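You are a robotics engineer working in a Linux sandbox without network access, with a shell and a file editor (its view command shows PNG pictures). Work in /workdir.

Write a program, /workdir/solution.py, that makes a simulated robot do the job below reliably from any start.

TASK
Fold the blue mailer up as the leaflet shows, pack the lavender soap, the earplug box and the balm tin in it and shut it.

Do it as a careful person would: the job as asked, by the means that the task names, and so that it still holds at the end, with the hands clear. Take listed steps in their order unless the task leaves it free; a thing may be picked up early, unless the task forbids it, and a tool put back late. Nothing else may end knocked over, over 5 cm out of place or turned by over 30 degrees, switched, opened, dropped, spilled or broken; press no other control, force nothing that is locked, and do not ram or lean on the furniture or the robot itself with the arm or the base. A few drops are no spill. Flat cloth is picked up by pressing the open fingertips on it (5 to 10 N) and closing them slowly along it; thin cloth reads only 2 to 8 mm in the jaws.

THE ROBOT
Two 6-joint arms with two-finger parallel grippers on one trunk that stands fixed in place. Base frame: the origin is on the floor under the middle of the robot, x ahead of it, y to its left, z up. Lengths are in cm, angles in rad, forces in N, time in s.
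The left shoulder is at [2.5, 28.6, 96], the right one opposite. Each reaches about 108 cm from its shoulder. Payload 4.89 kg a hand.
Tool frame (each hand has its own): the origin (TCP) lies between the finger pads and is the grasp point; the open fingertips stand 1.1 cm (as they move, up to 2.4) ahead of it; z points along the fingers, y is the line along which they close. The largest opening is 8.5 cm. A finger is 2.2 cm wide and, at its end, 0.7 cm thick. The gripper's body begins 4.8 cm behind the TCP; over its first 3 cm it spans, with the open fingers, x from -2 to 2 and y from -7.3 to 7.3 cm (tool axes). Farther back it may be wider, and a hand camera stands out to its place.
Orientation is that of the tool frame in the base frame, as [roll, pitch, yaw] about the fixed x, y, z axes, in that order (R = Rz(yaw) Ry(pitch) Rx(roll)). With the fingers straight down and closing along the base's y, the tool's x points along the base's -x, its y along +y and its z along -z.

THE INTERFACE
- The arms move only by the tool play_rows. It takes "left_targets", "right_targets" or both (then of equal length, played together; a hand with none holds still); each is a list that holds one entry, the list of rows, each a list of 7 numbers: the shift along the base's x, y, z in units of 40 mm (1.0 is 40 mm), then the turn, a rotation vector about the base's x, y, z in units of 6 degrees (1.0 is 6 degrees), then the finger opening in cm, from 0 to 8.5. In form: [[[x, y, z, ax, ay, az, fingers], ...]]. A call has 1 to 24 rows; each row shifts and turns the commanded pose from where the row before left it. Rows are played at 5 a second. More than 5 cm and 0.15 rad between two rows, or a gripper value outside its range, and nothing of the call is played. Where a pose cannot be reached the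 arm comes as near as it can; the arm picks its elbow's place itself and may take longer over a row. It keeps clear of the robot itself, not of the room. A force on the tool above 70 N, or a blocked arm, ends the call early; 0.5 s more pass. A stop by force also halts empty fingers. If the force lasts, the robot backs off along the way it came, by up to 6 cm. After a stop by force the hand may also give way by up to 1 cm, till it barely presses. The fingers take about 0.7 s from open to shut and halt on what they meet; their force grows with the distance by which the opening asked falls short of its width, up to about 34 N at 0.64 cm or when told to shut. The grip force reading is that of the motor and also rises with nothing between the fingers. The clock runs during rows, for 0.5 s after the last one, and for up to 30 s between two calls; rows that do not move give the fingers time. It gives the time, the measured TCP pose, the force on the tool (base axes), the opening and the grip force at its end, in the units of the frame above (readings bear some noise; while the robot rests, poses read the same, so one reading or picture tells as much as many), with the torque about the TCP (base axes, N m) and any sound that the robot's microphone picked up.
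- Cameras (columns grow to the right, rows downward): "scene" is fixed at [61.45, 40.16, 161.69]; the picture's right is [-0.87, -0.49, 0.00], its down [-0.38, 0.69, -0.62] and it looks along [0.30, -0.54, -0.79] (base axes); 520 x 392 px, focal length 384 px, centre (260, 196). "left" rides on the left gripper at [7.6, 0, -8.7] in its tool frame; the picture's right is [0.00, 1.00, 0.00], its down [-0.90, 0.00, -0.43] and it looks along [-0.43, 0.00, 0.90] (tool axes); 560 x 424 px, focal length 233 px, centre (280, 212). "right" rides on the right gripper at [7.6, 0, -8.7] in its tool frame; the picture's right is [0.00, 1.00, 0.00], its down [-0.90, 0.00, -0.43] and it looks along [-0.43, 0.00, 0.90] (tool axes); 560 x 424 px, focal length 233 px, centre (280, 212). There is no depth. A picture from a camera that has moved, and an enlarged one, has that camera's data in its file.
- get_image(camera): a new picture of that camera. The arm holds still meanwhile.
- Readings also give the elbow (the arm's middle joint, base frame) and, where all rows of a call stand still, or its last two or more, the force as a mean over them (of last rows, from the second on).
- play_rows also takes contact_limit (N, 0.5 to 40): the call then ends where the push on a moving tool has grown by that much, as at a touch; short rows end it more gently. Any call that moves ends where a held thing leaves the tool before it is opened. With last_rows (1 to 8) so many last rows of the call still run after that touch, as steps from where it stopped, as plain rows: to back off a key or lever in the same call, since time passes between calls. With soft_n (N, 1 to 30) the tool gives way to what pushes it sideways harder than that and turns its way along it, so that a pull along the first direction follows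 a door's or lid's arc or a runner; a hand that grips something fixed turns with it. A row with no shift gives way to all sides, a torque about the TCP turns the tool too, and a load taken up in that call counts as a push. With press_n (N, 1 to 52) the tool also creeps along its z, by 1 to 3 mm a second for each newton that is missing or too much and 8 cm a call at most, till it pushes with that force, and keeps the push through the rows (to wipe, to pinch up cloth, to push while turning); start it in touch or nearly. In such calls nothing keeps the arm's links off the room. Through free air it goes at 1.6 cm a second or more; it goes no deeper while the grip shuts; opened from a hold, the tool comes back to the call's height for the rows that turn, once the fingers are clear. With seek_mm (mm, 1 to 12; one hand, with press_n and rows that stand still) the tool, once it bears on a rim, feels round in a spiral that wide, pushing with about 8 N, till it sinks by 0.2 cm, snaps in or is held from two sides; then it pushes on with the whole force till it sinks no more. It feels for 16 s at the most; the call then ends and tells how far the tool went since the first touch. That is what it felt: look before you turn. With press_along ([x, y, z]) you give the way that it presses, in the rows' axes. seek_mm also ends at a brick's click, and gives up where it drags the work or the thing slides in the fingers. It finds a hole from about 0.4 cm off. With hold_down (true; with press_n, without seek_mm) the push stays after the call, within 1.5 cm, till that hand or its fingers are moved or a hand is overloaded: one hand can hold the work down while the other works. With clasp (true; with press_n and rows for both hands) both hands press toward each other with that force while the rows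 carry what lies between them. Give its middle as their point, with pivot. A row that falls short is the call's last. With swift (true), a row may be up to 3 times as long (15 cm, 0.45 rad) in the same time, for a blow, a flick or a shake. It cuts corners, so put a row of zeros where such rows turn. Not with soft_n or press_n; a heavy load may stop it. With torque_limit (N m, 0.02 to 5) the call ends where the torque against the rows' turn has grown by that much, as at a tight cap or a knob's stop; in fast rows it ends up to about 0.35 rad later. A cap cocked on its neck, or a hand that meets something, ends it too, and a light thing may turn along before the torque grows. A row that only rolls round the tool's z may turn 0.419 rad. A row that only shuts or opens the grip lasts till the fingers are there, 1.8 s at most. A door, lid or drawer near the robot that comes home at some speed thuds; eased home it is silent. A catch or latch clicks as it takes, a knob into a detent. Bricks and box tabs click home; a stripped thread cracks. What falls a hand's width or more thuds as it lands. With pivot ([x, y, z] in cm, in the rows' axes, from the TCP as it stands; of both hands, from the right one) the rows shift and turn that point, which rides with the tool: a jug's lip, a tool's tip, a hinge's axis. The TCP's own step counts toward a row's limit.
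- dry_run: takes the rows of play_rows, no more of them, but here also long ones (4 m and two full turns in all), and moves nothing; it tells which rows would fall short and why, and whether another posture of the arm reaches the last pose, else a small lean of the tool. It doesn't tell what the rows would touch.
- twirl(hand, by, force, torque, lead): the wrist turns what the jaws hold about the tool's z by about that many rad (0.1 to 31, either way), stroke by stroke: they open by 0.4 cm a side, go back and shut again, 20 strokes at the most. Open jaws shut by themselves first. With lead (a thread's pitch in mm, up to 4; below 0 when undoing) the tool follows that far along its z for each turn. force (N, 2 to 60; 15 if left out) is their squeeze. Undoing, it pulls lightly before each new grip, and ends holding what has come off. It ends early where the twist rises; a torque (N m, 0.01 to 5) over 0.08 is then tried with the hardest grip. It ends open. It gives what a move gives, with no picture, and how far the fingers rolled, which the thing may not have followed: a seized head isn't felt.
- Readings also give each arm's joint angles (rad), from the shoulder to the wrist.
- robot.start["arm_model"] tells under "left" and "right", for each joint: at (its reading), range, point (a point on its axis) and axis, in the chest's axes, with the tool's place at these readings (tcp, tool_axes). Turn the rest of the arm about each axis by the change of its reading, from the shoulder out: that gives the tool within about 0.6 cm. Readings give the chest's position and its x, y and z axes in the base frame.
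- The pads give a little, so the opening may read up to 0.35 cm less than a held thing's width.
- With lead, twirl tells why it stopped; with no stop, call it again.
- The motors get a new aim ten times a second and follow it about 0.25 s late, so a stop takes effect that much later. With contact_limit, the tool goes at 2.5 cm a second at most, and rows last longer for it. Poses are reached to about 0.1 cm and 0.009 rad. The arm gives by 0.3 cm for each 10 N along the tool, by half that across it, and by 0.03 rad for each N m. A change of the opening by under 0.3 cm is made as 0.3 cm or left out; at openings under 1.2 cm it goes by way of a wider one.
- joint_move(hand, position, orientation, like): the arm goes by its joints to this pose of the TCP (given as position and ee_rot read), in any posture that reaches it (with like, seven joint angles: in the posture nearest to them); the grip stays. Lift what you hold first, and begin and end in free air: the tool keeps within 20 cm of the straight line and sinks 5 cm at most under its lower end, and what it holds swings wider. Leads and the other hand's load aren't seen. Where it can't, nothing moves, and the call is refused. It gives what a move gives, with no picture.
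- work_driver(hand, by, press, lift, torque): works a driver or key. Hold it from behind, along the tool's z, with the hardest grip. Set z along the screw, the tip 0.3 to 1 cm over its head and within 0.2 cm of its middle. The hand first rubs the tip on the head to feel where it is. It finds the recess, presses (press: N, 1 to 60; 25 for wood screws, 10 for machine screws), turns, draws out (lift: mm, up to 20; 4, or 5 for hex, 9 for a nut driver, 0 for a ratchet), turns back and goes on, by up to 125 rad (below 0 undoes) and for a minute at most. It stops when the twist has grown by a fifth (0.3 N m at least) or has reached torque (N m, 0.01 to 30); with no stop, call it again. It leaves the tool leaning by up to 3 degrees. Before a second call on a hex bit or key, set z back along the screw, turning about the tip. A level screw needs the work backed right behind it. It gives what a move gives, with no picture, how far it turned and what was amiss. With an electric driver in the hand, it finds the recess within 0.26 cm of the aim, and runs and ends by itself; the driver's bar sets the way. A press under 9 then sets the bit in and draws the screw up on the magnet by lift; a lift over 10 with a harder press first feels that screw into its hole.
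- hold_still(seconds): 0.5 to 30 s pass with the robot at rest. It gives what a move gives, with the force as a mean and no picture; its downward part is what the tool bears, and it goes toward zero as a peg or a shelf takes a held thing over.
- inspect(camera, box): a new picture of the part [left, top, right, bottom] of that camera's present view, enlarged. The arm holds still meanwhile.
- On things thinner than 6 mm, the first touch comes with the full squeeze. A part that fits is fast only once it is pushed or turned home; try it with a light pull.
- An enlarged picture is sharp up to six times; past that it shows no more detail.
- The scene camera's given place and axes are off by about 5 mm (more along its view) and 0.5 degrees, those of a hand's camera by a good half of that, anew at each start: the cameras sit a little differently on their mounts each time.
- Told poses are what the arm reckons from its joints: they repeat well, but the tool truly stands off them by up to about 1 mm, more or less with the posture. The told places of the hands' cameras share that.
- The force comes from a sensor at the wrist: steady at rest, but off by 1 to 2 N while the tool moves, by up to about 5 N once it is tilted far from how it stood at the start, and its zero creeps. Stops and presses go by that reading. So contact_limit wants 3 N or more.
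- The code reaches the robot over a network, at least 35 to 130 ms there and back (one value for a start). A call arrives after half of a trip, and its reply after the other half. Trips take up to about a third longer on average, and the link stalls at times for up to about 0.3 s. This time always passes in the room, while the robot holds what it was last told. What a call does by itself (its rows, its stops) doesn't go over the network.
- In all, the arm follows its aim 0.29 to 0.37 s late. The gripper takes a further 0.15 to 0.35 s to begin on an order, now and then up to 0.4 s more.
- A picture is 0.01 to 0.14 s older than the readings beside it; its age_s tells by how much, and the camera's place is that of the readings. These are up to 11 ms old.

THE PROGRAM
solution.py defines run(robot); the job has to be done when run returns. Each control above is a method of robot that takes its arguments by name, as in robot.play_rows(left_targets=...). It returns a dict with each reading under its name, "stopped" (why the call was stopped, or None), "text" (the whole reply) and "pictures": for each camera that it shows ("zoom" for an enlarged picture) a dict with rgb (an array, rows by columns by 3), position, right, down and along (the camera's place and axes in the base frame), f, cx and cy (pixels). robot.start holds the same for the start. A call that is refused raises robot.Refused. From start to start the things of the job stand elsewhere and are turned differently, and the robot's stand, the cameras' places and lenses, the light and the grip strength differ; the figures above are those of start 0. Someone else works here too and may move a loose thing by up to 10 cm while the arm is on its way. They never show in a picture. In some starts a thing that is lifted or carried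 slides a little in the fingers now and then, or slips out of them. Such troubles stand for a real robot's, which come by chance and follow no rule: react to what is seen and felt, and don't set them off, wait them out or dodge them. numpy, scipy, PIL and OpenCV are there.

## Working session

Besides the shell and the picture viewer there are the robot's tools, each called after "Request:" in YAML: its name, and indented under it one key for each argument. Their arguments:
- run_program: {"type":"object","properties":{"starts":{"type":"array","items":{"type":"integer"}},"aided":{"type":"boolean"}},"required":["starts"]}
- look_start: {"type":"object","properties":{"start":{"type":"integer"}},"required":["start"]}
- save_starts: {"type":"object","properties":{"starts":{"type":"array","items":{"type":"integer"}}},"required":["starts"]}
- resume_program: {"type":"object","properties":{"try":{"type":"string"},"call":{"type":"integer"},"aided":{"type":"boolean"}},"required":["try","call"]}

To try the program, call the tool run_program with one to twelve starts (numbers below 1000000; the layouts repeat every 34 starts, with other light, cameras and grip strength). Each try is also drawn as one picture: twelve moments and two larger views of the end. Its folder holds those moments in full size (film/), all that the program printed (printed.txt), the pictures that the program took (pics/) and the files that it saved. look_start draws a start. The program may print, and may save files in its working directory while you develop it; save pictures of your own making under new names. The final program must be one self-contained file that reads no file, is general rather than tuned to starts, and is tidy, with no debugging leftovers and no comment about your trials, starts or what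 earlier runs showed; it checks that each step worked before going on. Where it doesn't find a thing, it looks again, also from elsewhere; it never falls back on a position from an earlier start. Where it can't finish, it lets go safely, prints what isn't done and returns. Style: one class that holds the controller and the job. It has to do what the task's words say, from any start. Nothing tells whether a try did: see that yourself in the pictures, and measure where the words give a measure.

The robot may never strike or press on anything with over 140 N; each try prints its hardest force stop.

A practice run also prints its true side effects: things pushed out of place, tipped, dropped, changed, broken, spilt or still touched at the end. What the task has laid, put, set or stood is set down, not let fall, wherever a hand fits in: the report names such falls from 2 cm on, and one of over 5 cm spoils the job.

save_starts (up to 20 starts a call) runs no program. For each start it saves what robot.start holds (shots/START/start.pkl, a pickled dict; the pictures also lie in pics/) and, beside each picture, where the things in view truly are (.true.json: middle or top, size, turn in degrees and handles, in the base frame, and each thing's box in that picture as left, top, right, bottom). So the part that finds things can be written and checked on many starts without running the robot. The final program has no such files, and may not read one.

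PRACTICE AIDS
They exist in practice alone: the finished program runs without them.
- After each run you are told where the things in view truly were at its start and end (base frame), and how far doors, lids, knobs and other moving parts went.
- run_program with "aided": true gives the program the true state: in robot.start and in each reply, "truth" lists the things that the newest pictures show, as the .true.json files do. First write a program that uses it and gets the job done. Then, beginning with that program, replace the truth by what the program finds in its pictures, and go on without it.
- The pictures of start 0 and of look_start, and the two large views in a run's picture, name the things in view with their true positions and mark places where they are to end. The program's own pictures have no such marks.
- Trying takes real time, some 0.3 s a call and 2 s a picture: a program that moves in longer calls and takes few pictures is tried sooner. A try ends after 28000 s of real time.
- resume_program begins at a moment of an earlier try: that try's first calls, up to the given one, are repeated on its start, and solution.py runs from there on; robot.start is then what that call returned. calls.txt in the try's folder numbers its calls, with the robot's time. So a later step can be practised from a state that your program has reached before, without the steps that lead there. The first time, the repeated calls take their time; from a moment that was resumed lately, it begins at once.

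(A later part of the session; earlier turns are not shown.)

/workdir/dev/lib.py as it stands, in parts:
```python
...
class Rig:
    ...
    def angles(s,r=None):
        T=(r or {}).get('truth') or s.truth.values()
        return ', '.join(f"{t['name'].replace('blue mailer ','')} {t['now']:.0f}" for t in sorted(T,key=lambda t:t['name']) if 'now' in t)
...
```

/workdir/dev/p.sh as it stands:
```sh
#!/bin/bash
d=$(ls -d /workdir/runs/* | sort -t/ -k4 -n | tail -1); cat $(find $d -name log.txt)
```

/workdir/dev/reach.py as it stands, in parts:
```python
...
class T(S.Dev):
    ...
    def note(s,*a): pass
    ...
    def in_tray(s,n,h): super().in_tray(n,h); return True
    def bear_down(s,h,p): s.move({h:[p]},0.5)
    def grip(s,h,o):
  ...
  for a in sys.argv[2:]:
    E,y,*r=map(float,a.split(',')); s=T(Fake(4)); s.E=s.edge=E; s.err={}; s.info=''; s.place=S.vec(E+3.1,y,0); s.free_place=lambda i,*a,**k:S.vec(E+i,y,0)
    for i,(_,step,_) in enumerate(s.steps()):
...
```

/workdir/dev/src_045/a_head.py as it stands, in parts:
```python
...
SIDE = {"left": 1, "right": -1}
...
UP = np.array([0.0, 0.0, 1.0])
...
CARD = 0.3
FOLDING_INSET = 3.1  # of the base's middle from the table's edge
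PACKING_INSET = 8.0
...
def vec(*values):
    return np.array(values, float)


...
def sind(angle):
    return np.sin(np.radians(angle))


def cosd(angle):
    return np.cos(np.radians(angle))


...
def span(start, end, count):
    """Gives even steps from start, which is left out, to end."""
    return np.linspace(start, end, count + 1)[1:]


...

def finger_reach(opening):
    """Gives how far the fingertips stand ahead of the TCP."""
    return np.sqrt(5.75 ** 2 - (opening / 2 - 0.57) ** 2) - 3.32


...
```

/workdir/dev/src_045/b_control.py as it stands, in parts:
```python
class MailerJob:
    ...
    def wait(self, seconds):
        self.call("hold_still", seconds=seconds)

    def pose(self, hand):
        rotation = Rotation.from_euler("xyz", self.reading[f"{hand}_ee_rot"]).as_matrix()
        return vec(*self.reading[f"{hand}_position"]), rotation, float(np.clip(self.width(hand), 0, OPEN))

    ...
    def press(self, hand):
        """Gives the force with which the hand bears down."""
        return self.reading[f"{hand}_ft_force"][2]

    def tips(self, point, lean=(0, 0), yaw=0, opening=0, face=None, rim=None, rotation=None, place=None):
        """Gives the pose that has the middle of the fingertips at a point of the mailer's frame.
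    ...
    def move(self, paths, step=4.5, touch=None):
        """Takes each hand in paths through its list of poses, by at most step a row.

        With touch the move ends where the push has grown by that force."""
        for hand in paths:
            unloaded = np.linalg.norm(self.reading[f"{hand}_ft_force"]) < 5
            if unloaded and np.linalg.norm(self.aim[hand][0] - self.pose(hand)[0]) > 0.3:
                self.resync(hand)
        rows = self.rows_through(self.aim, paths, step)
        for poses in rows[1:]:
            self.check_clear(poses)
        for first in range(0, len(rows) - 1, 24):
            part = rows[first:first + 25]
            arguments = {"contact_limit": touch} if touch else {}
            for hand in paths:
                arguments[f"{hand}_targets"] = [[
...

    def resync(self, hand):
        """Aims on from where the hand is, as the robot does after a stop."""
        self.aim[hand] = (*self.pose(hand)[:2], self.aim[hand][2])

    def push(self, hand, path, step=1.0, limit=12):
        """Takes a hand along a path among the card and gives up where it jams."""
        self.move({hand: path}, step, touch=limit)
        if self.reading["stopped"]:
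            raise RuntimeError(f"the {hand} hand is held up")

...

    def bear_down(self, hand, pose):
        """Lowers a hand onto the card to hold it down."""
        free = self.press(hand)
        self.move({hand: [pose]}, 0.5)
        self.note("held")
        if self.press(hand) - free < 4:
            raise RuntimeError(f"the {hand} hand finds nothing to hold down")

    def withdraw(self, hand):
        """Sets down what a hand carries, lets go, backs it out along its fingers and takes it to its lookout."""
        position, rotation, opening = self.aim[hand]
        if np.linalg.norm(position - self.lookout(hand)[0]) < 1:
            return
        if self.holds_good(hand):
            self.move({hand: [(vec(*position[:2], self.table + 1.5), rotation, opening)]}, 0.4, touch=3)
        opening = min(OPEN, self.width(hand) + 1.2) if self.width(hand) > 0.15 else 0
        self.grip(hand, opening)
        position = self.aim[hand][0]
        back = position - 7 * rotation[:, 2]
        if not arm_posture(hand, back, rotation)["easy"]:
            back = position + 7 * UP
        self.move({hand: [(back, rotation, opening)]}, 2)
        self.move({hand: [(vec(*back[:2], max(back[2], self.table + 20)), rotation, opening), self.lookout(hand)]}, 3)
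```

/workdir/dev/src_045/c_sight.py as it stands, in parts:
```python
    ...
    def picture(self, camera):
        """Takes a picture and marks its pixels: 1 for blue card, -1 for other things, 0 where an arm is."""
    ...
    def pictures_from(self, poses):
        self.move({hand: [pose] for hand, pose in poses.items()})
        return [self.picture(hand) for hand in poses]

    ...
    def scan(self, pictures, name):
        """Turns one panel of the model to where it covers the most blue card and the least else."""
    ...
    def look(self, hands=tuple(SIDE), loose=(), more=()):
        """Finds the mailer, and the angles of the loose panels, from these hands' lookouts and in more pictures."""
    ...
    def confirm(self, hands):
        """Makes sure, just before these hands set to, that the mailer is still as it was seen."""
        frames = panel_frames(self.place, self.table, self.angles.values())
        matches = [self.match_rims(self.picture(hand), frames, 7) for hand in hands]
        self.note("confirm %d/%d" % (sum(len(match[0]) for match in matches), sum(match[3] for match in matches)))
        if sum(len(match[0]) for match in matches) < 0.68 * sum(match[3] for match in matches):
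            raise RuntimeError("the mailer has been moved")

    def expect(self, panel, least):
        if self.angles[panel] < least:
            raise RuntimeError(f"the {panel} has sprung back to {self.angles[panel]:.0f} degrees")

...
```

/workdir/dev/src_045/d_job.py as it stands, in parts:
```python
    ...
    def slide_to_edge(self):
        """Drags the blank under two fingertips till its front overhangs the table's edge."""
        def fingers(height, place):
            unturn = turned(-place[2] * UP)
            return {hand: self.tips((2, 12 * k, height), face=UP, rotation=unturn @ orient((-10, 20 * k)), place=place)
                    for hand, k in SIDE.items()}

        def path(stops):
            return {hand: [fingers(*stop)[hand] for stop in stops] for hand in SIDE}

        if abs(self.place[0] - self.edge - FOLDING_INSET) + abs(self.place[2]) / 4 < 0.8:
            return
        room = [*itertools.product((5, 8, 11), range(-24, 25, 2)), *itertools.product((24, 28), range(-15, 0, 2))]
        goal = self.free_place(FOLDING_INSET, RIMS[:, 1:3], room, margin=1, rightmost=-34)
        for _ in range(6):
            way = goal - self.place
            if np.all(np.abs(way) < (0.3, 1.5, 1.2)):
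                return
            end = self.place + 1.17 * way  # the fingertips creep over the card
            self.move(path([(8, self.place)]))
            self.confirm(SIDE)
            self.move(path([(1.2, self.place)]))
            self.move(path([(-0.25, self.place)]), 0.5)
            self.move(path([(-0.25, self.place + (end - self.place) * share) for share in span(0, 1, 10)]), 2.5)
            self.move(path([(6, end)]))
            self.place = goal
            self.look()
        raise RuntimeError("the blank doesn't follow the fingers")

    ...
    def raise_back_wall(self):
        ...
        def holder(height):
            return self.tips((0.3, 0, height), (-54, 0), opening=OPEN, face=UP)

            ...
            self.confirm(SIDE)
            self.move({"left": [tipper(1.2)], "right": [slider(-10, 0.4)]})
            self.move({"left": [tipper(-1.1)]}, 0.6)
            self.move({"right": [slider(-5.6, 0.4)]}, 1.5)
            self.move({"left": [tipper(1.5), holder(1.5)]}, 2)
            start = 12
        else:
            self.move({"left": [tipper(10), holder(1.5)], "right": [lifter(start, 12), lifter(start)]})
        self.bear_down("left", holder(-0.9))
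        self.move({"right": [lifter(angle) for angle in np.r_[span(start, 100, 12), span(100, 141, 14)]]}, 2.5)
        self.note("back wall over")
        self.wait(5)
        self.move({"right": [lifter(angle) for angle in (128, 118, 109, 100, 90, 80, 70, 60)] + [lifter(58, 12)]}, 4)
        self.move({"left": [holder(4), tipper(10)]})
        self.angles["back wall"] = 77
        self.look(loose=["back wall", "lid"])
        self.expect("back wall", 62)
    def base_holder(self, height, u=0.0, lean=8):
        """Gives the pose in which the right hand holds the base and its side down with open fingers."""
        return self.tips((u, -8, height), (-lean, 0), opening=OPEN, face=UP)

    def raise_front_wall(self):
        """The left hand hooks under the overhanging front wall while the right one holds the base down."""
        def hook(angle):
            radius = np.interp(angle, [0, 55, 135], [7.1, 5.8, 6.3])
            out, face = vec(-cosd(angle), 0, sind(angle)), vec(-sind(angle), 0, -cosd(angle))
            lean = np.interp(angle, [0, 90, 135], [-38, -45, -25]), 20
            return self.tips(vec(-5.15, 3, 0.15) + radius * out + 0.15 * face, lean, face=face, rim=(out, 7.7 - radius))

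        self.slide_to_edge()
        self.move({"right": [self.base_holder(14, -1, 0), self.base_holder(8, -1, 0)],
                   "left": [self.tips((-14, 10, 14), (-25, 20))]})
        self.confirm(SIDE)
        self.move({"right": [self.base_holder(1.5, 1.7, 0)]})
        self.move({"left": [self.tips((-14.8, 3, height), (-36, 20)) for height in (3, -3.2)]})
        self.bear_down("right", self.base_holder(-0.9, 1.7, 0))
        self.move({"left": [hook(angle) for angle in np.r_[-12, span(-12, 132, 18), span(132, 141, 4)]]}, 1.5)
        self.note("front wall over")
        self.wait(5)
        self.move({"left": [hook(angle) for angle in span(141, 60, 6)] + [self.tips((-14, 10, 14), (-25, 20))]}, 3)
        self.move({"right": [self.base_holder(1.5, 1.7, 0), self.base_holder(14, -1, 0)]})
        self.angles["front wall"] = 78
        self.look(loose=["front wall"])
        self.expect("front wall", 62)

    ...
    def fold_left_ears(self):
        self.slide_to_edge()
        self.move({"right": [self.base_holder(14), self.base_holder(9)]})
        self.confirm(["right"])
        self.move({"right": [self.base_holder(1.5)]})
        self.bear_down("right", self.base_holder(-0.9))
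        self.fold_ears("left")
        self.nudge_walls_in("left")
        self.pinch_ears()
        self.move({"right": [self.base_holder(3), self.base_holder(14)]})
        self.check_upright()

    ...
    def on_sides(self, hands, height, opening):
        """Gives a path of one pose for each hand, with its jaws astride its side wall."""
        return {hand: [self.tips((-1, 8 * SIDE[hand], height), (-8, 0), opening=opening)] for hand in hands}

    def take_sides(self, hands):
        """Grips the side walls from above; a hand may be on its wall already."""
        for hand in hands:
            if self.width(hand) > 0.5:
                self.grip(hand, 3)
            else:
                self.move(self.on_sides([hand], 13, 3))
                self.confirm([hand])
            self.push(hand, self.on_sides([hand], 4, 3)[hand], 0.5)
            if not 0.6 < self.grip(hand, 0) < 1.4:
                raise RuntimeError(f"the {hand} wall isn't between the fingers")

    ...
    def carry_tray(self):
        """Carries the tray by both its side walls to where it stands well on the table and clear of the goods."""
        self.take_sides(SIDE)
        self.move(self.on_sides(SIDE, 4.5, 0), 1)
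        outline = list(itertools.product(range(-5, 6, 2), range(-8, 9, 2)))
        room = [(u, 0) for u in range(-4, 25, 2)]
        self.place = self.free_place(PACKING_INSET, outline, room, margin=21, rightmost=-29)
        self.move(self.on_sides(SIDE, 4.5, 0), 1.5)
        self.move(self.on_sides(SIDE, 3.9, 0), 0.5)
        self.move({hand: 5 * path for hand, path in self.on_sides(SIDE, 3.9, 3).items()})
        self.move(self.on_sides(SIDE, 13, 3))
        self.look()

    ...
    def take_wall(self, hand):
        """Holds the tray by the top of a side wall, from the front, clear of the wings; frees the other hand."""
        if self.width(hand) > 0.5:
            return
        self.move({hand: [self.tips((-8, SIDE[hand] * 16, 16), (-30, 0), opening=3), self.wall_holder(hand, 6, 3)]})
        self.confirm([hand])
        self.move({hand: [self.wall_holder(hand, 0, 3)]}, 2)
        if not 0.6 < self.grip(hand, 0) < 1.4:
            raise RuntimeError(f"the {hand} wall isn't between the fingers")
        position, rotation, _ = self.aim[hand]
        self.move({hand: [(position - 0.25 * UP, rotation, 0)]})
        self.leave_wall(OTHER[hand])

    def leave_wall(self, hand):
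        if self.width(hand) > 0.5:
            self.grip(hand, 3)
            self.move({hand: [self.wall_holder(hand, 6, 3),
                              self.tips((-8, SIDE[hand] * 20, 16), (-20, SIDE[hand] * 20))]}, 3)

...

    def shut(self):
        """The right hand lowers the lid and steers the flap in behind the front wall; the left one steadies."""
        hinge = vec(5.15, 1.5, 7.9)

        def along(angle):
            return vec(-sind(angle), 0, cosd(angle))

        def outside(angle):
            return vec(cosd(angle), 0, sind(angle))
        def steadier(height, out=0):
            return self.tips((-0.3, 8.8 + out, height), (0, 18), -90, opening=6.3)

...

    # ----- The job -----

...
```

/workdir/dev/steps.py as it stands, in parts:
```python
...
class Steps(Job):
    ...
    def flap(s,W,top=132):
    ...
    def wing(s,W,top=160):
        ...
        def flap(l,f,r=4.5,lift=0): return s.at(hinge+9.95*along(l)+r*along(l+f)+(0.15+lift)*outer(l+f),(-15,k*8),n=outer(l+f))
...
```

Request:
resume_program:
  try: "045_start220"
  call: 55

```text
start 220: the program ran to its end; ended at 123 s after 22 calls; force stops 0; side effects: none; picture: runs/047_start220/film.png
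truly, at the start (base frame, cm): blue mailer middle [74.2, -20.5, 74.1], turned -125.0 degrees; lavender soap middle [88.0, 15.3, 75.8], turned -161.0 degrees; blue mailer inside top [74.5, -20.7, 74.3], turned -125.0 degrees; earplug box middle [90.9, 7.0, 75.7], turned -161.0 degrees; balm tin middle [89.6, -55.7, 75.7], turned -76.0 degrees; blue mailer right inner wall middle [62.5, -37.3, 74.1], turned to -0.0 degrees (shut 90.0, open 0.0); blue mailer right wall top middle [64.8, -33.9, 74.1], turned to -0.0 degrees (shut 90.0, open 0.0); blue mailer right outer wall middle [67.2, -30.5, 74.1], turned to -0.0 degrees (shut 90.0, open 0.0); blue mailer right back ear middle [75.6, -34.0, 74.1], turned to -0.0 degrees (shut 90.0, open 0.0); blue mailer right lid wing middle [83.0, -38.8, 74.1], turned to 0.0 degrees (shut 90.0, open 0.0); blue mailer right front ear middle [61.0, -23.9, 74.1], turned to -0.0 degrees (shut 90.0, open 0.0); blue mailer back wall middle [81.6, -25.6, 74.1], turned to -0.0 degrees (shut 90.0, open 0.0); small cork mat middle [89.6, -55.7, 74.4], turned 14.0 degrees; blue mailer lid middle [88.8, -30.7, 74.1], turned to -0.0 degrees (shut 90.0, open 0.0); blue mailer front wall middle [66.8, -15.4, 74.1], turned to 0.0 degrees (shut 90.0, open 0.0); blue mailer tuck flap middle [95.8, -35.5, 74.1], turned to -0.0 degrees (shut 90.0, open 0.0)
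truly, at the end (base frame, cm): blue mailer middle [65.8, -15.9, 74.1], turned -93.0 degrees; lavender soap middle [88.0, 15.3, 75.8], turned -161.0 degrees; blue mailer inside top [66.2, -15.9, 74.3], turned -93.0 degrees; earplug box middle [90.9, 7.0, 75.7], turned -161.0 degrees; balm tin middle [89.6, -55.7, 75.7], turned -76.0 degrees; blue mailer right outer wall middle [65.1, -28.1, 74.1], turned to -0.0 degrees (shut 90.0, open 0.0); blue mailer left outer wall middle [66.6, -3.7, 74.1], turned to -0.0 degrees (shut 90.0, open 0.0); blue mailer right wall top middle [64.9, -32.2, 74.2], turned to 0.1 degrees (shut 90.0, open 0.0); blue mailer left wall top middle [66.8, 0.5, 74.2], turned to 0.1 degrees (shut 90.0, open 0.0); blue mailer right back ear middle [74.1, -26.7, 74.2], turned to 0.0 degrees (shut 90.0, open 0.0); blue mailer right inner wall middle [64.6, -36.3, 74.2], turned to 0.0 degrees (shut 90.0, open 0.0); blue mailer left back ear middle [75.3, -6.1, 74.2], turned to 0.0 degrees (shut 90.0, open 0.0); blue mailer left inner wall middle [67.0, 4.6, 74.2], turned to 0.1 degrees (shut 90.0, open 0.0); blue mailer right front ear middle [56.4, -25.6, 74.2], turned to 0.0 degrees (shut 90.0, open 0.0); blue mailer left front ear middle [57.6, -5.1, 74.2], turned to 0.0 degrees (shut 90.0, open 0.0); blue mailer back wall middle [74.8, -16.4, 74.2], turned to 0.0 degrees (shut 90.0, open 0.0)
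truly, parts that move: blue mailer right inner wall turns from 90 (shut) to 0 (open) degrees: -0 at the start, -0 to -0 on the way, 0 at the end; blue mailer right wall top turns from 90 (shut) to 0 (open) degrees: -0 at the start, -0 to 0.1 on the way, 0.1 at the end; blue mailer right outer wall turns from 90 (shut) to 0 (open) degrees: -0 at the start, -0 to -0 on the way, -0 at the end; blue mailer right back ear turns from 90 (shut) to 0 (open) degrees: -0 at the start, -0 to -0 on the way, 0 at the end; blue mailer right lid wing turns from 90 (shut) to 0 (open) degrees: 0 at the start, 0 to 0 on the way, 0 at the end; blue mailer right front ear turns from 90 (shut) to 0 (open) degrees: -0 at the start, -0 to -0 on the way, 0 at the end; blue mailer back wall turns from 90 (shut) to 0 (open) degrees: -0 at the start, -0 to -0 on the way, 0 at the end; blue mailer lid turns from 90 (shut) to 0 (open) degrees: -0 at the start, -0 to -0 on the way, -0 at the end
```

```bash
cd /workdir && dev/p.sh | cut -c1-200
```

```text
lookout l [ 0.01 -0.02  0.07] 0.14 r [ 0.06 -0.09 -0.02] 0.29
  wait l [ 0.02 -0.03  0.07] 0.18 r [ 0.06 -0.08 -0.03] 0.33
hover l [ 0.04 -0.04  0.12] 0.12 r [ 0.04  0.03 -0.01] 0.21
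  wait l [ 0.03 -0.03  0.13] 0.19 r [ 0.03  0.03 -0.02] 0.11
down slow l [ 0.05 -0.05  0.13] 0.19 r [ 0.06  0.02 -0.  ] 0.11
up slow l [ 0.04 -0.05  0.1 ] 0.19 r [ 0.09 -0.02 -0.  ] 0.11
+u l [ 0.   -0.05  0.12] 0.19 r [ 0.04 -0.03 -0.03] 0.11
-u l [ 0.06 -0.03  0.08] 0.22 r [ 0.12  0.03 -0.01] 0.16
out l [ 0.06 -0.04  0.1 ] 0.22 r [ 0.06  0.01 -0.02] 0.04
in l [ 0.04 -0.04  0.06] 0.13 r [ 0.08 -0.05  0.02] 0.11
down .3 l [ 0.03 -0.06  0.1 ] 0.22 r [ 0.06 -0.05 -0.02] 0.11
lookout l [ 0.03 -0.01  0.05] 0.26 r [ 0.05 -0.09 -0.02] 0.23
  wait l [ 0.03 -0.02  0.07] 0.24 r [ 0.06 -0.08 -0.01] 0.25
hover l [ 0.05 -0.06  0.08] 0.18 r [ 0.08 -0.06  0.02] 0.21
  wait l [ 0.04 -0.06  0.08] 0.23 r [ 0.06 -0.06  0.01] 0.16
down slow l [ 0.02 -0.11  0.11] 0.23 r [ 0.04 -0.04 -0.03] 0.16
up slow l [ 0.03 -0.08  0.06] 0.21 r [ 0.08 -0.01 -0.  ] 0.16
+u l [ 0.02 -0.05  0.08] 0.21 r [ 0.09 -0.04  0.02] 0.18
-u l [ 0.04 -0.06  0.17] 0.23 r [ 0.11  0.   -0.01] 0.21
out l [ 0.05 -0.04  0.12] 0.34 r [ 0.06 -0.01 -0.07] 0.20
in l [ 0.05 -0.03  0.1 ] 0.25 r [ 0.08  0.01 -0.01] 0.16
down .3 l [ 0.05 -0.06  0.12] 0.23 r [ 0.06  0.06 -0.02] 0.16
```

```bash
cd /workdir && python3 - <<'E'
p='dev/src/a_head.py'; s=open(p).read()
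s=s.replace("FOLDING_INSET = 3.1 ","FOLDING_INSET = 2.9 ")
s=s.replace('''def finger_reach(opening):''','''def lowered(pose, depth):
    return pose[0] - depth * UP, *pose[1:]


def finger_reach(opening):''')
open(p,'w').write(s)

p='dev/src/b_control.py'; s=open(p).read()
s=s.replace("self.pose(hand)[0]) > 0.3:\n                self.resync","self.pose(hand)[0]) > 0.1:\n                self.resync")
old=s[s.index("    def bear_down("):s.index("    def withdraw(")]
new='''    def bear_down(self, poses, force):
        """Lowers hands onto the card till they hold it down with that force; gives how far under its pose each aims."""
        wanted, depths = {hand: self.press(hand) + force for hand in poses}, dict.fromkeys(poses, 0)
        for _ in range(4):
            self.move({hand: [lowered(pose, depths[hand])] for hand, pose in poses.items()}, 0.5)
            self.note("held")
            if all(self.press(hand) > wanted[hand] - 2 for hand in poses):
                return depths
            for hand in poses:
                depths[hand] += np.clip((wanted[hand] - self.press(hand)) / 18, 0, 0.35)
        raise RuntimeError("a hand finds nothing to hold down")

'''
s=s.replace(old,new)
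open(p,'w').write(s)

p='dev/src/d_job.py'; s=open(p).read()
s=s.replace('''        def path(stops):
            return {hand: [fingers(*stop)[hand] for stop in stops] for hand in SIDE}

''','')
old=s[s.index("            self.move(path([(8, self.place)]))"):s.index("            self.place = goal\n")]
new='''            self.move(dict(zip(SIDE, zip(fingers(8, self.place).values()))))
'''
new='''            self.move_to(fingers(8, self.place))
            self.confirm(SIDE)
            self.move_to(fingers(1.2, self.place))
            depths = self.bear_down(fingers(-0.3, self.place), 10)
            stops = [fingers(-0.3, self.place + (end - self.place) * share) for share in span(0, 1, 10)]
            self.move({hand: [lowered(stop[hand], depths[hand]) for stop in stops] for hand in SIDE}, 2.5)
            self.move_to(fingers(6, end))
'''
s=s.replace(old,new)
s=s.replace('self.bear_down("left", holder(-0.9))','self.bear_down({"left": holder(-0.9)}, 18)')
s=s.replace('self.bear_down("right", self.base_holder(-0.9, 1.7, 0))','self.bear_down({"right": self.base_holder(-0.9, 1.7, 0)}, 20)')
s=s.replace('self.bear_down("right", self.base_holder(-0.9))','self.bear_down({"right": self.base_holder(-0.9)}, 20)')

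# side grips as poses
s=s.replace('''        """Gives a path of one pose for each hand, with its jaws astride its side wall."""
        return {hand: [self.tips((-1, 8 * SIDE[hand], height), (-8, 0), opening=opening)] for hand in hands}''',
'''        """Gives the poses in which these hands have their jaws astride their side walls."""
        return {hand: self.tips((-1, 8 * SIDE[hand], height), (-8, 0), opening=opening) for hand in hands}''')
s=s.replace("self.move(self.on_sides(","self.move_to(self.on_sides(")
s=s.replace("self.push(hand, self.on_sides([hand], 4, 3)[hand], 0.5)","self.push(hand, [self.on_sides([hand], 4, 3)[hand]], 0.5)")
s=s.replace('''        self.move({hand: 5 * path for hand, path in self.on_sides(SIDE, 3.9, 3).items()})
''','''        self.move({hand: 5 * [pose] for hand, pose in self.on_sides(SIDE, 3.9, 3).items()})
        self.move_to(self.on_sides(SIDE, 1.5, 3), 1)
        self.bear_down(self.on_sides(SIDE, 0.2, 3), 16)  # the palms press the walls' tops level
''')
s=s.replace('''        position, rotation, _ = self.aim[hand]
        self.move({hand: [(position - 0.25 * UP, rotation, 0)]})
''','''        self.move({hand: [lowered(self.aim[hand], 0.25)]})
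''')

old=s[s.index("    def shut(self):"):s.index("    # ----- The job -----")]
new='''    def steadier(self, height, v=8.75):
        """Gives the pose in which the left hand's open fingertips stand on the left wall, outside the wing."""
        return self.tips((-0.3, v, height), (0, 18), -90, opening=6.3)

    def steady_tray(self):
        """Squares the tray with a nudge of the left fingertips, so as to hit its narrow wall, and holds it down."""
        self.move({"left": [self.steadier(14, 15)], "right": [self.tips((-2, -18, 26), (0, -20))]})
        self.confirm(["left"])
        self.move({"left": [self.steadier(5, 10.5)]}, 3)
        self.place = self.place - 0.4 * vec(-sind(self.place[2]), cosd(self.place[2]), 0)
        self.push("left", [self.steadier(5, 9.5)], 0.2)
        self.note("squared")
        self.move({"left": [self.steadier(5, 10.2), self.steadier(9.2, 10.2), self.steadier(9.2)]}, 1.5)
        self.bear_down({"left": self.steadier(6.9)}, 18)

    def on_lid(self, lid, radius=7.5, off=0, lean=8, flap=0):
        """Gives the pose of a right fingertip on the lid at that angle or, given its angle too, on the flap."""
        def along(angle):
            return vec(-sind(angle), 0, cosd(angle))

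        outside = along(lid + flap - 90)
        point = vec(5.15, 1.5, 7.9) + 9.95 * bool(flap) * along(lid) + radius * along(lid + flap)
        return self.tips(point + (0.15 + off) * outside, (lean, -12), face=outside)

    def is_tucked(self):
        return self.angles["lid"] > 52 and self.angles["lid"] + self.angles["flap"] > 152

    def tuck_flap(self):
        """The right hand creases the lid and steers the flap in behind the front wall."""
        def on_flap(lid, flap, radius=4.5, off=0):
            return self.on_lid(lid, radius, off, -15, flap)

        on_lid, hold = self.on_lid, self.press("left")
        self.move({"right": [on_lid(0, 16, 1.5), on_lid(0, 7.5, 1.5)]})
        self.push("right", [on_lid(lid) for lid in span(0, 79, 14)])
        self.note("lid over")
        self.wait(3)
        self.move({"right": [on_lid(lid) for lid in span(79, 45, 5)]
                   + [on_lid(45, 9, 4), on_flap(50, 68, off=5), on_flap(50, 68, off=2)]}, 2)
        self.note("creased")
        self.angles["lid"] = 45
        if self.press("left") < hold / 2:
            raise RuntimeError("the tray has slipped from under the left hand")
        steering = [(50, 68), (47, 80), (44, 92), (41, 105), (41, 118), (47, 118), (53, 118), (58, 118)]
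        self.push("right", [on_flap(*angles) for angles in steering])
        self.note("steered")
        self.move({"right": [on_flap(58, 108), on_flap(56, 95), on_flap(56, 95, -2, 2), on_lid(56, 8, 3)]}, 1.5)
        self.angles.update({"lid": 59, "flap": 108})
        self.scan([self.picture("right")], "flap")
        self.note(f"tucked {self.angles['flap']}")
        if not self.is_tucked():
            raise RuntimeError("the flap isn't behind the front wall")

    def shut(self):
        """Tucks the flap in and presses the lid home, while the left hand steadies the tray."""
        self.leave_wall("left")
        self.look()
        self.steady_tray()
        if not self.is_tucked():
            self.tuck_flap()
        self.move({"right": [self.on_lid(56, 8, 3), self.on_lid(56, 8, 1)]}, 3)
        self.push("right", [self.on_lid(lid, 8, lean=4) for lid in span(56, 89, 8)])
        self.push("right", [self.on_lid(90, 8, off, 2) for off in (0, -0.15, -0.33)], limit=25)
        self.note("pressed")
        self.wait(5)
        self.move({"right": [self.on_lid(90, 8, 6, 2)]}, 1)
        self.move({"left": [self.steadier(9.2), self.steadier(14, 15)], "right": [self.tips((-5, -20, 20), (0, -20))]})
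        self.angles.update({"lid": 90, "flap": 90, "left wing": 90, "right wing": 90})
        self.wait(5)
        self.look(loose=["lid"], more=self.pictures_from({"right": self.tips((-2, -24, 8), (0, -63), -90)}))
        self.expect("lid", 84)

'''
s=s.replace(old,new)
open(p,'w').write(s)

p='dev/src/b_control.py'; s=open(p).read()
s=s.replace('''    def resync(self, hand):''','''    def move_to(self, poses, step=4.5):
        self.move({hand: [pose] for hand, pose in poses.items()}, step)

    def resync(self, hand):''')
open(p,'w').write(s)
p='dev/src/c_sight.py'; s=open(p).read()
s=s.replace("        self.move({hand: [pose] for hand, pose in poses.items()})\n        return [self.picture","        self.move_to(poses)\n        return [self.picture")
open(p,'w').write(s)
E
sed -i 's/def bear_down(s,h,p): s.move({h:\[p\]},0.5)/def bear_down(s,P,f): s.move_to(P,0.5); return dict.fromkeys(P,0)/; s/E+3.1,y,0/E+2.9,y,0/' dev/reach.py
dev/res.sh 045_start220 323 13
```

```text
(no output)
```

Request:
resume_program:
  try: "045_start220"
  call: 323
  aided: true

```text
start 220: the program ran to its end; ended at 723 s after 35 calls; force stops 0; side effects: none; picture: runs/048_start220/film.png
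truly, at the start (base frame, cm): blue mailer middle [74.2, -20.5, 74.1], turned -125.0 degrees; lavender soap middle [88.0, 15.3, 75.8], turned -161.0 degrees; blue mailer inside top [74.5, -20.7, 74.3], turned -125.0 degrees; earplug box middle [90.9, 7.0, 75.7], turned -161.0 degrees; balm tin middle [89.6, -55.7, 75.7], turned -76.0 degrees; blue mailer right inner wall middle [62.5, -37.3, 74.1], turned to -0.0 degrees (shut 90.0, open 0.0); blue mailer right wall top middle [64.8, -33.9, 74.1], turned to -0.0 degrees (shut 90.0, open 0.0); blue mailer right outer wall middle [67.2, -30.5, 74.1], turned to -0.0 degrees (shut 90.0, open 0.0); blue mailer right back ear middle [75.6, -34.0, 74.1], turned to -0.0 degrees (shut 90.0, open 0.0); blue mailer right lid wing middle [83.0, -38.8, 74.1], turned to 0.0 degrees (shut 90.0, open 0.0); blue mailer right front ear middle [61.0, -23.9, 74.1], turned to -0.0 degrees (shut 90.0, open 0.0); blue mailer back wall middle [81.6, -25.6, 74.1], turned to -0.0 degrees (shut 90.0, open 0.0); small cork mat middle [89.6, -55.7, 74.4], turned 14.0 degrees; blue mailer lid middle [88.8, -30.7, 74.1], turned to -0.0 degrees (shut 90.0, open 0.0); blue mailer front wall middle [66.8, -15.4, 74.1], turned to 0.0 degrees (shut 90.0, open 0.0); blue mailer tuck flap middle [95.8, -35.5, 74.1], turned to -0.0 degrees (shut 90.0, open 0.0)
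truly, at the end (base frame, cm): blue mailer right wall top middle [70.2, -25.1, 81.9], turned to 87.8 degrees (shut 90.0, open 0.0); blue mailer left wall top middle [70.4, -9.1, 81.9], turned to 84.9 degrees (shut 90.0, open 0.0); blue mailer right outer wall middle [70.2, -25.5, 78.0], turned to 89.7 degrees (shut 90.0, open 0.0); blue mailer right lid wing middle [70.5, -24.3, 78.9], turned to 90.4 degrees (shut 90.0, open 0.0); blue mailer left outer wall middle [70.4, -8.8, 78.0], turned to 89.7 degrees (shut 90.0, open 0.0); blue mailer left lid wing middle [70.6, -9.9, 78.9], turned to 89.2 degrees (shut 90.0, open 0.0); blue mailer right inner wall middle [70.2, -24.7, 78.1], turned to 91.6 degrees (shut 90.0, open 0.0); blue mailer left inner wall middle [70.4, -9.5, 78.2], turned to 94.5 degrees (shut 90.0, open 0.0); long cork mat middle [89.4, 11.4, 74.4], turned -71.0 degrees; blue mailer lid middle [70.3, -17.1, 81.8], turned to 90.0 degrees (shut 90.0, open 0.0); small cork mat middle [89.6, -55.7, 74.4], turned 14.0 degrees; blue mailer front wall middle [65.1, -17.1, 78.0], turned to 89.3 degrees (shut 90.0, open 0.0); blue mailer back wall middle [75.4, -17.2, 78.0], turned to 90.9 degrees (shut 90.0, open 0.0)
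truly, parts that move: blue mailer right inner wall turns from 90 (shut) to 0 (open) degrees: -0 at the start, -0 to 111.3 on the way, 91.6 at the end; blue mailer right wall top turns from 90 (shut) to 0 (open) degrees: -0 at the start, -0 to 98.9 on the way, 87.8 at the end; blue mailer right outer wall turns from 90 (shut) to 0 (open) degrees: -0 at the start, -0 to 90.3 on the way, 89.7 at the end; blue mailer right back ear turns from 90 (shut) to 0 (open) degrees: -0 at the start, -1.8 to 161.9 on the way, 89.5 at the end; blue mailer right lid wing turns from 90 (shut) to 0 (open) degrees: 0 at the start, 0 to 158.8 on the way, 90.4 at the end; blue mailer right front ear turns from 90 (shut) to 0 (open) degrees: -0 at the start, -0 to 172 on the way, 89.5 at the end; blue mailer back wall turns from 90 (shut) to 0 (open) degrees: -0 at the start, -0.8 to 135.4 on the way, 90.9 at the end; blue mailer lid turns from 90 (shut) to 0 (open) degrees: -0 at the start, -9.9 to 90.1 on the way, 90 at the end
The mailer is folded, packed and shut.
```

```bash
cd /workdir && dev/p.sh | cut -c1-200
```

```text
   share 0.96
#3 t=650 look FW=88 BW=88 L=6 F=72 LWg=80 RWg=80 | F=71 LWg=89 LWT=84 LIW=95 RWg=90 | d 0.0 -0.1 -0 | L -0 2 -2 w0.00 R 2 3 1 w0.00
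== shut  #3
   share 0.96
#6 t=652 look FW=88 BW=88 L=6 F=72 LWg=80 RWg=80 | F=71 LWg=89 LWT=84 LIW=95 RWg=90 | d 0.0 -0.1 -0 | L -1 1 -1 w0.00 R 2 3 2 w0.00
#9 t=659 confirm 38/38 | F=71 LWg=89 LWT=84 LIW=95 RWg=90 | d 0.0 -0.1 -0 | L -1 1 -0 w6.33 R 0 1 0 w0.00
#11 t=663 squared | F=71 LWg=89 LWT=84 LIW=95 RWg=90 | d 0.0 -0.0 1 | L 0 1 -0 w6.33 R 0 2 0 w0.00
#13 t=667 held | F=71 LWg=89 LWT=84 LIW=95 RWg=90 | d 0.0 -0.0 1 | L -5 1 15 w6.44 R 1 1 0 w0.00
#15 t=675 lid over | L=77 F=71 LWg=89 LWT=85 LIW=94 RWg=90 | d 0.2 -0.1 -1 | L -0 1 10 w6.40 R 1 0 2 w0.00
#17 t=683 creased | L=45 F=71 LWg=89 LWT=85 LIW=94 RWg=90 | d 0.2 -0.1 -1 | L -1 1 10 w6.40 R 1 1 1 w0.00
#18 t=687 steered | L=61 F=112 LWg=89 LWT=85 LIW=94 RWg=90 | d 0.2 -0.1 -1 | L -1 2 10 w6.40 R -1 0 2 w0.00
#20 t=690 tucked 108 | L=60 F=108 LWg=89 LWT=85 LIW=94 RWg=90 | d 0.2 -0.1 -1 | L -2 1 10 w6.40 R -0 1 -0 w0.00
#23 t=696 pressed | L=90 F=90 LWg=89 LWT=85 LIW=94 RWg=90 | d 0.2 -0.1 -1 | L -2 1 10 w6.40 R 1 1 2 w0.00
   #26 stopped in row 5 (left hand): the held thing left the tool; the commanded pose is now the measured one 
   share 0.97
#34 t=722 look FW=88 BW=88 L=119 | L=90 F=90 LWg=89 LWT=85 LIW=94 RWg=90 | d 0.1 -0.1 -1 | L -1 1 -2 w0.00 R 2 4 2 w0.00
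#34 t=722 END | L=90 F=90 LWg=89 LWT=85 LIW=94 RWg=90 | d 0.1 -0.1 -1 | L -1 1 -2 w0.00 R 2 4 2 w0.00
```

```bash
cd /workdir; ls; ls dev dev/src; wc -l dev/src/*
```

```text
dev
pics
runs
shots
solution.py
start0
view
dev:
edges.json
fake.py
fake2.py
lib.py
lib2.py
looks.py
mk.sh
mk2.sh
mosaic.py
off.py
p.sh
reach.py
res.sh
sheet.py
shots.py
src
src_037
src_042
src_045
state.py
steps.py
steps_v1.py
sum.sh
t.py
util.py
v.py
wrap.py

dev/src:
a_head.py
b_control.py
c_sight.py
d_job.py
  257 dev/src/a_head.py
  191 dev/src/b_control.py
  221 dev/src/c_sight.py
  710 dev/src/d_job.py
 1379 total
```

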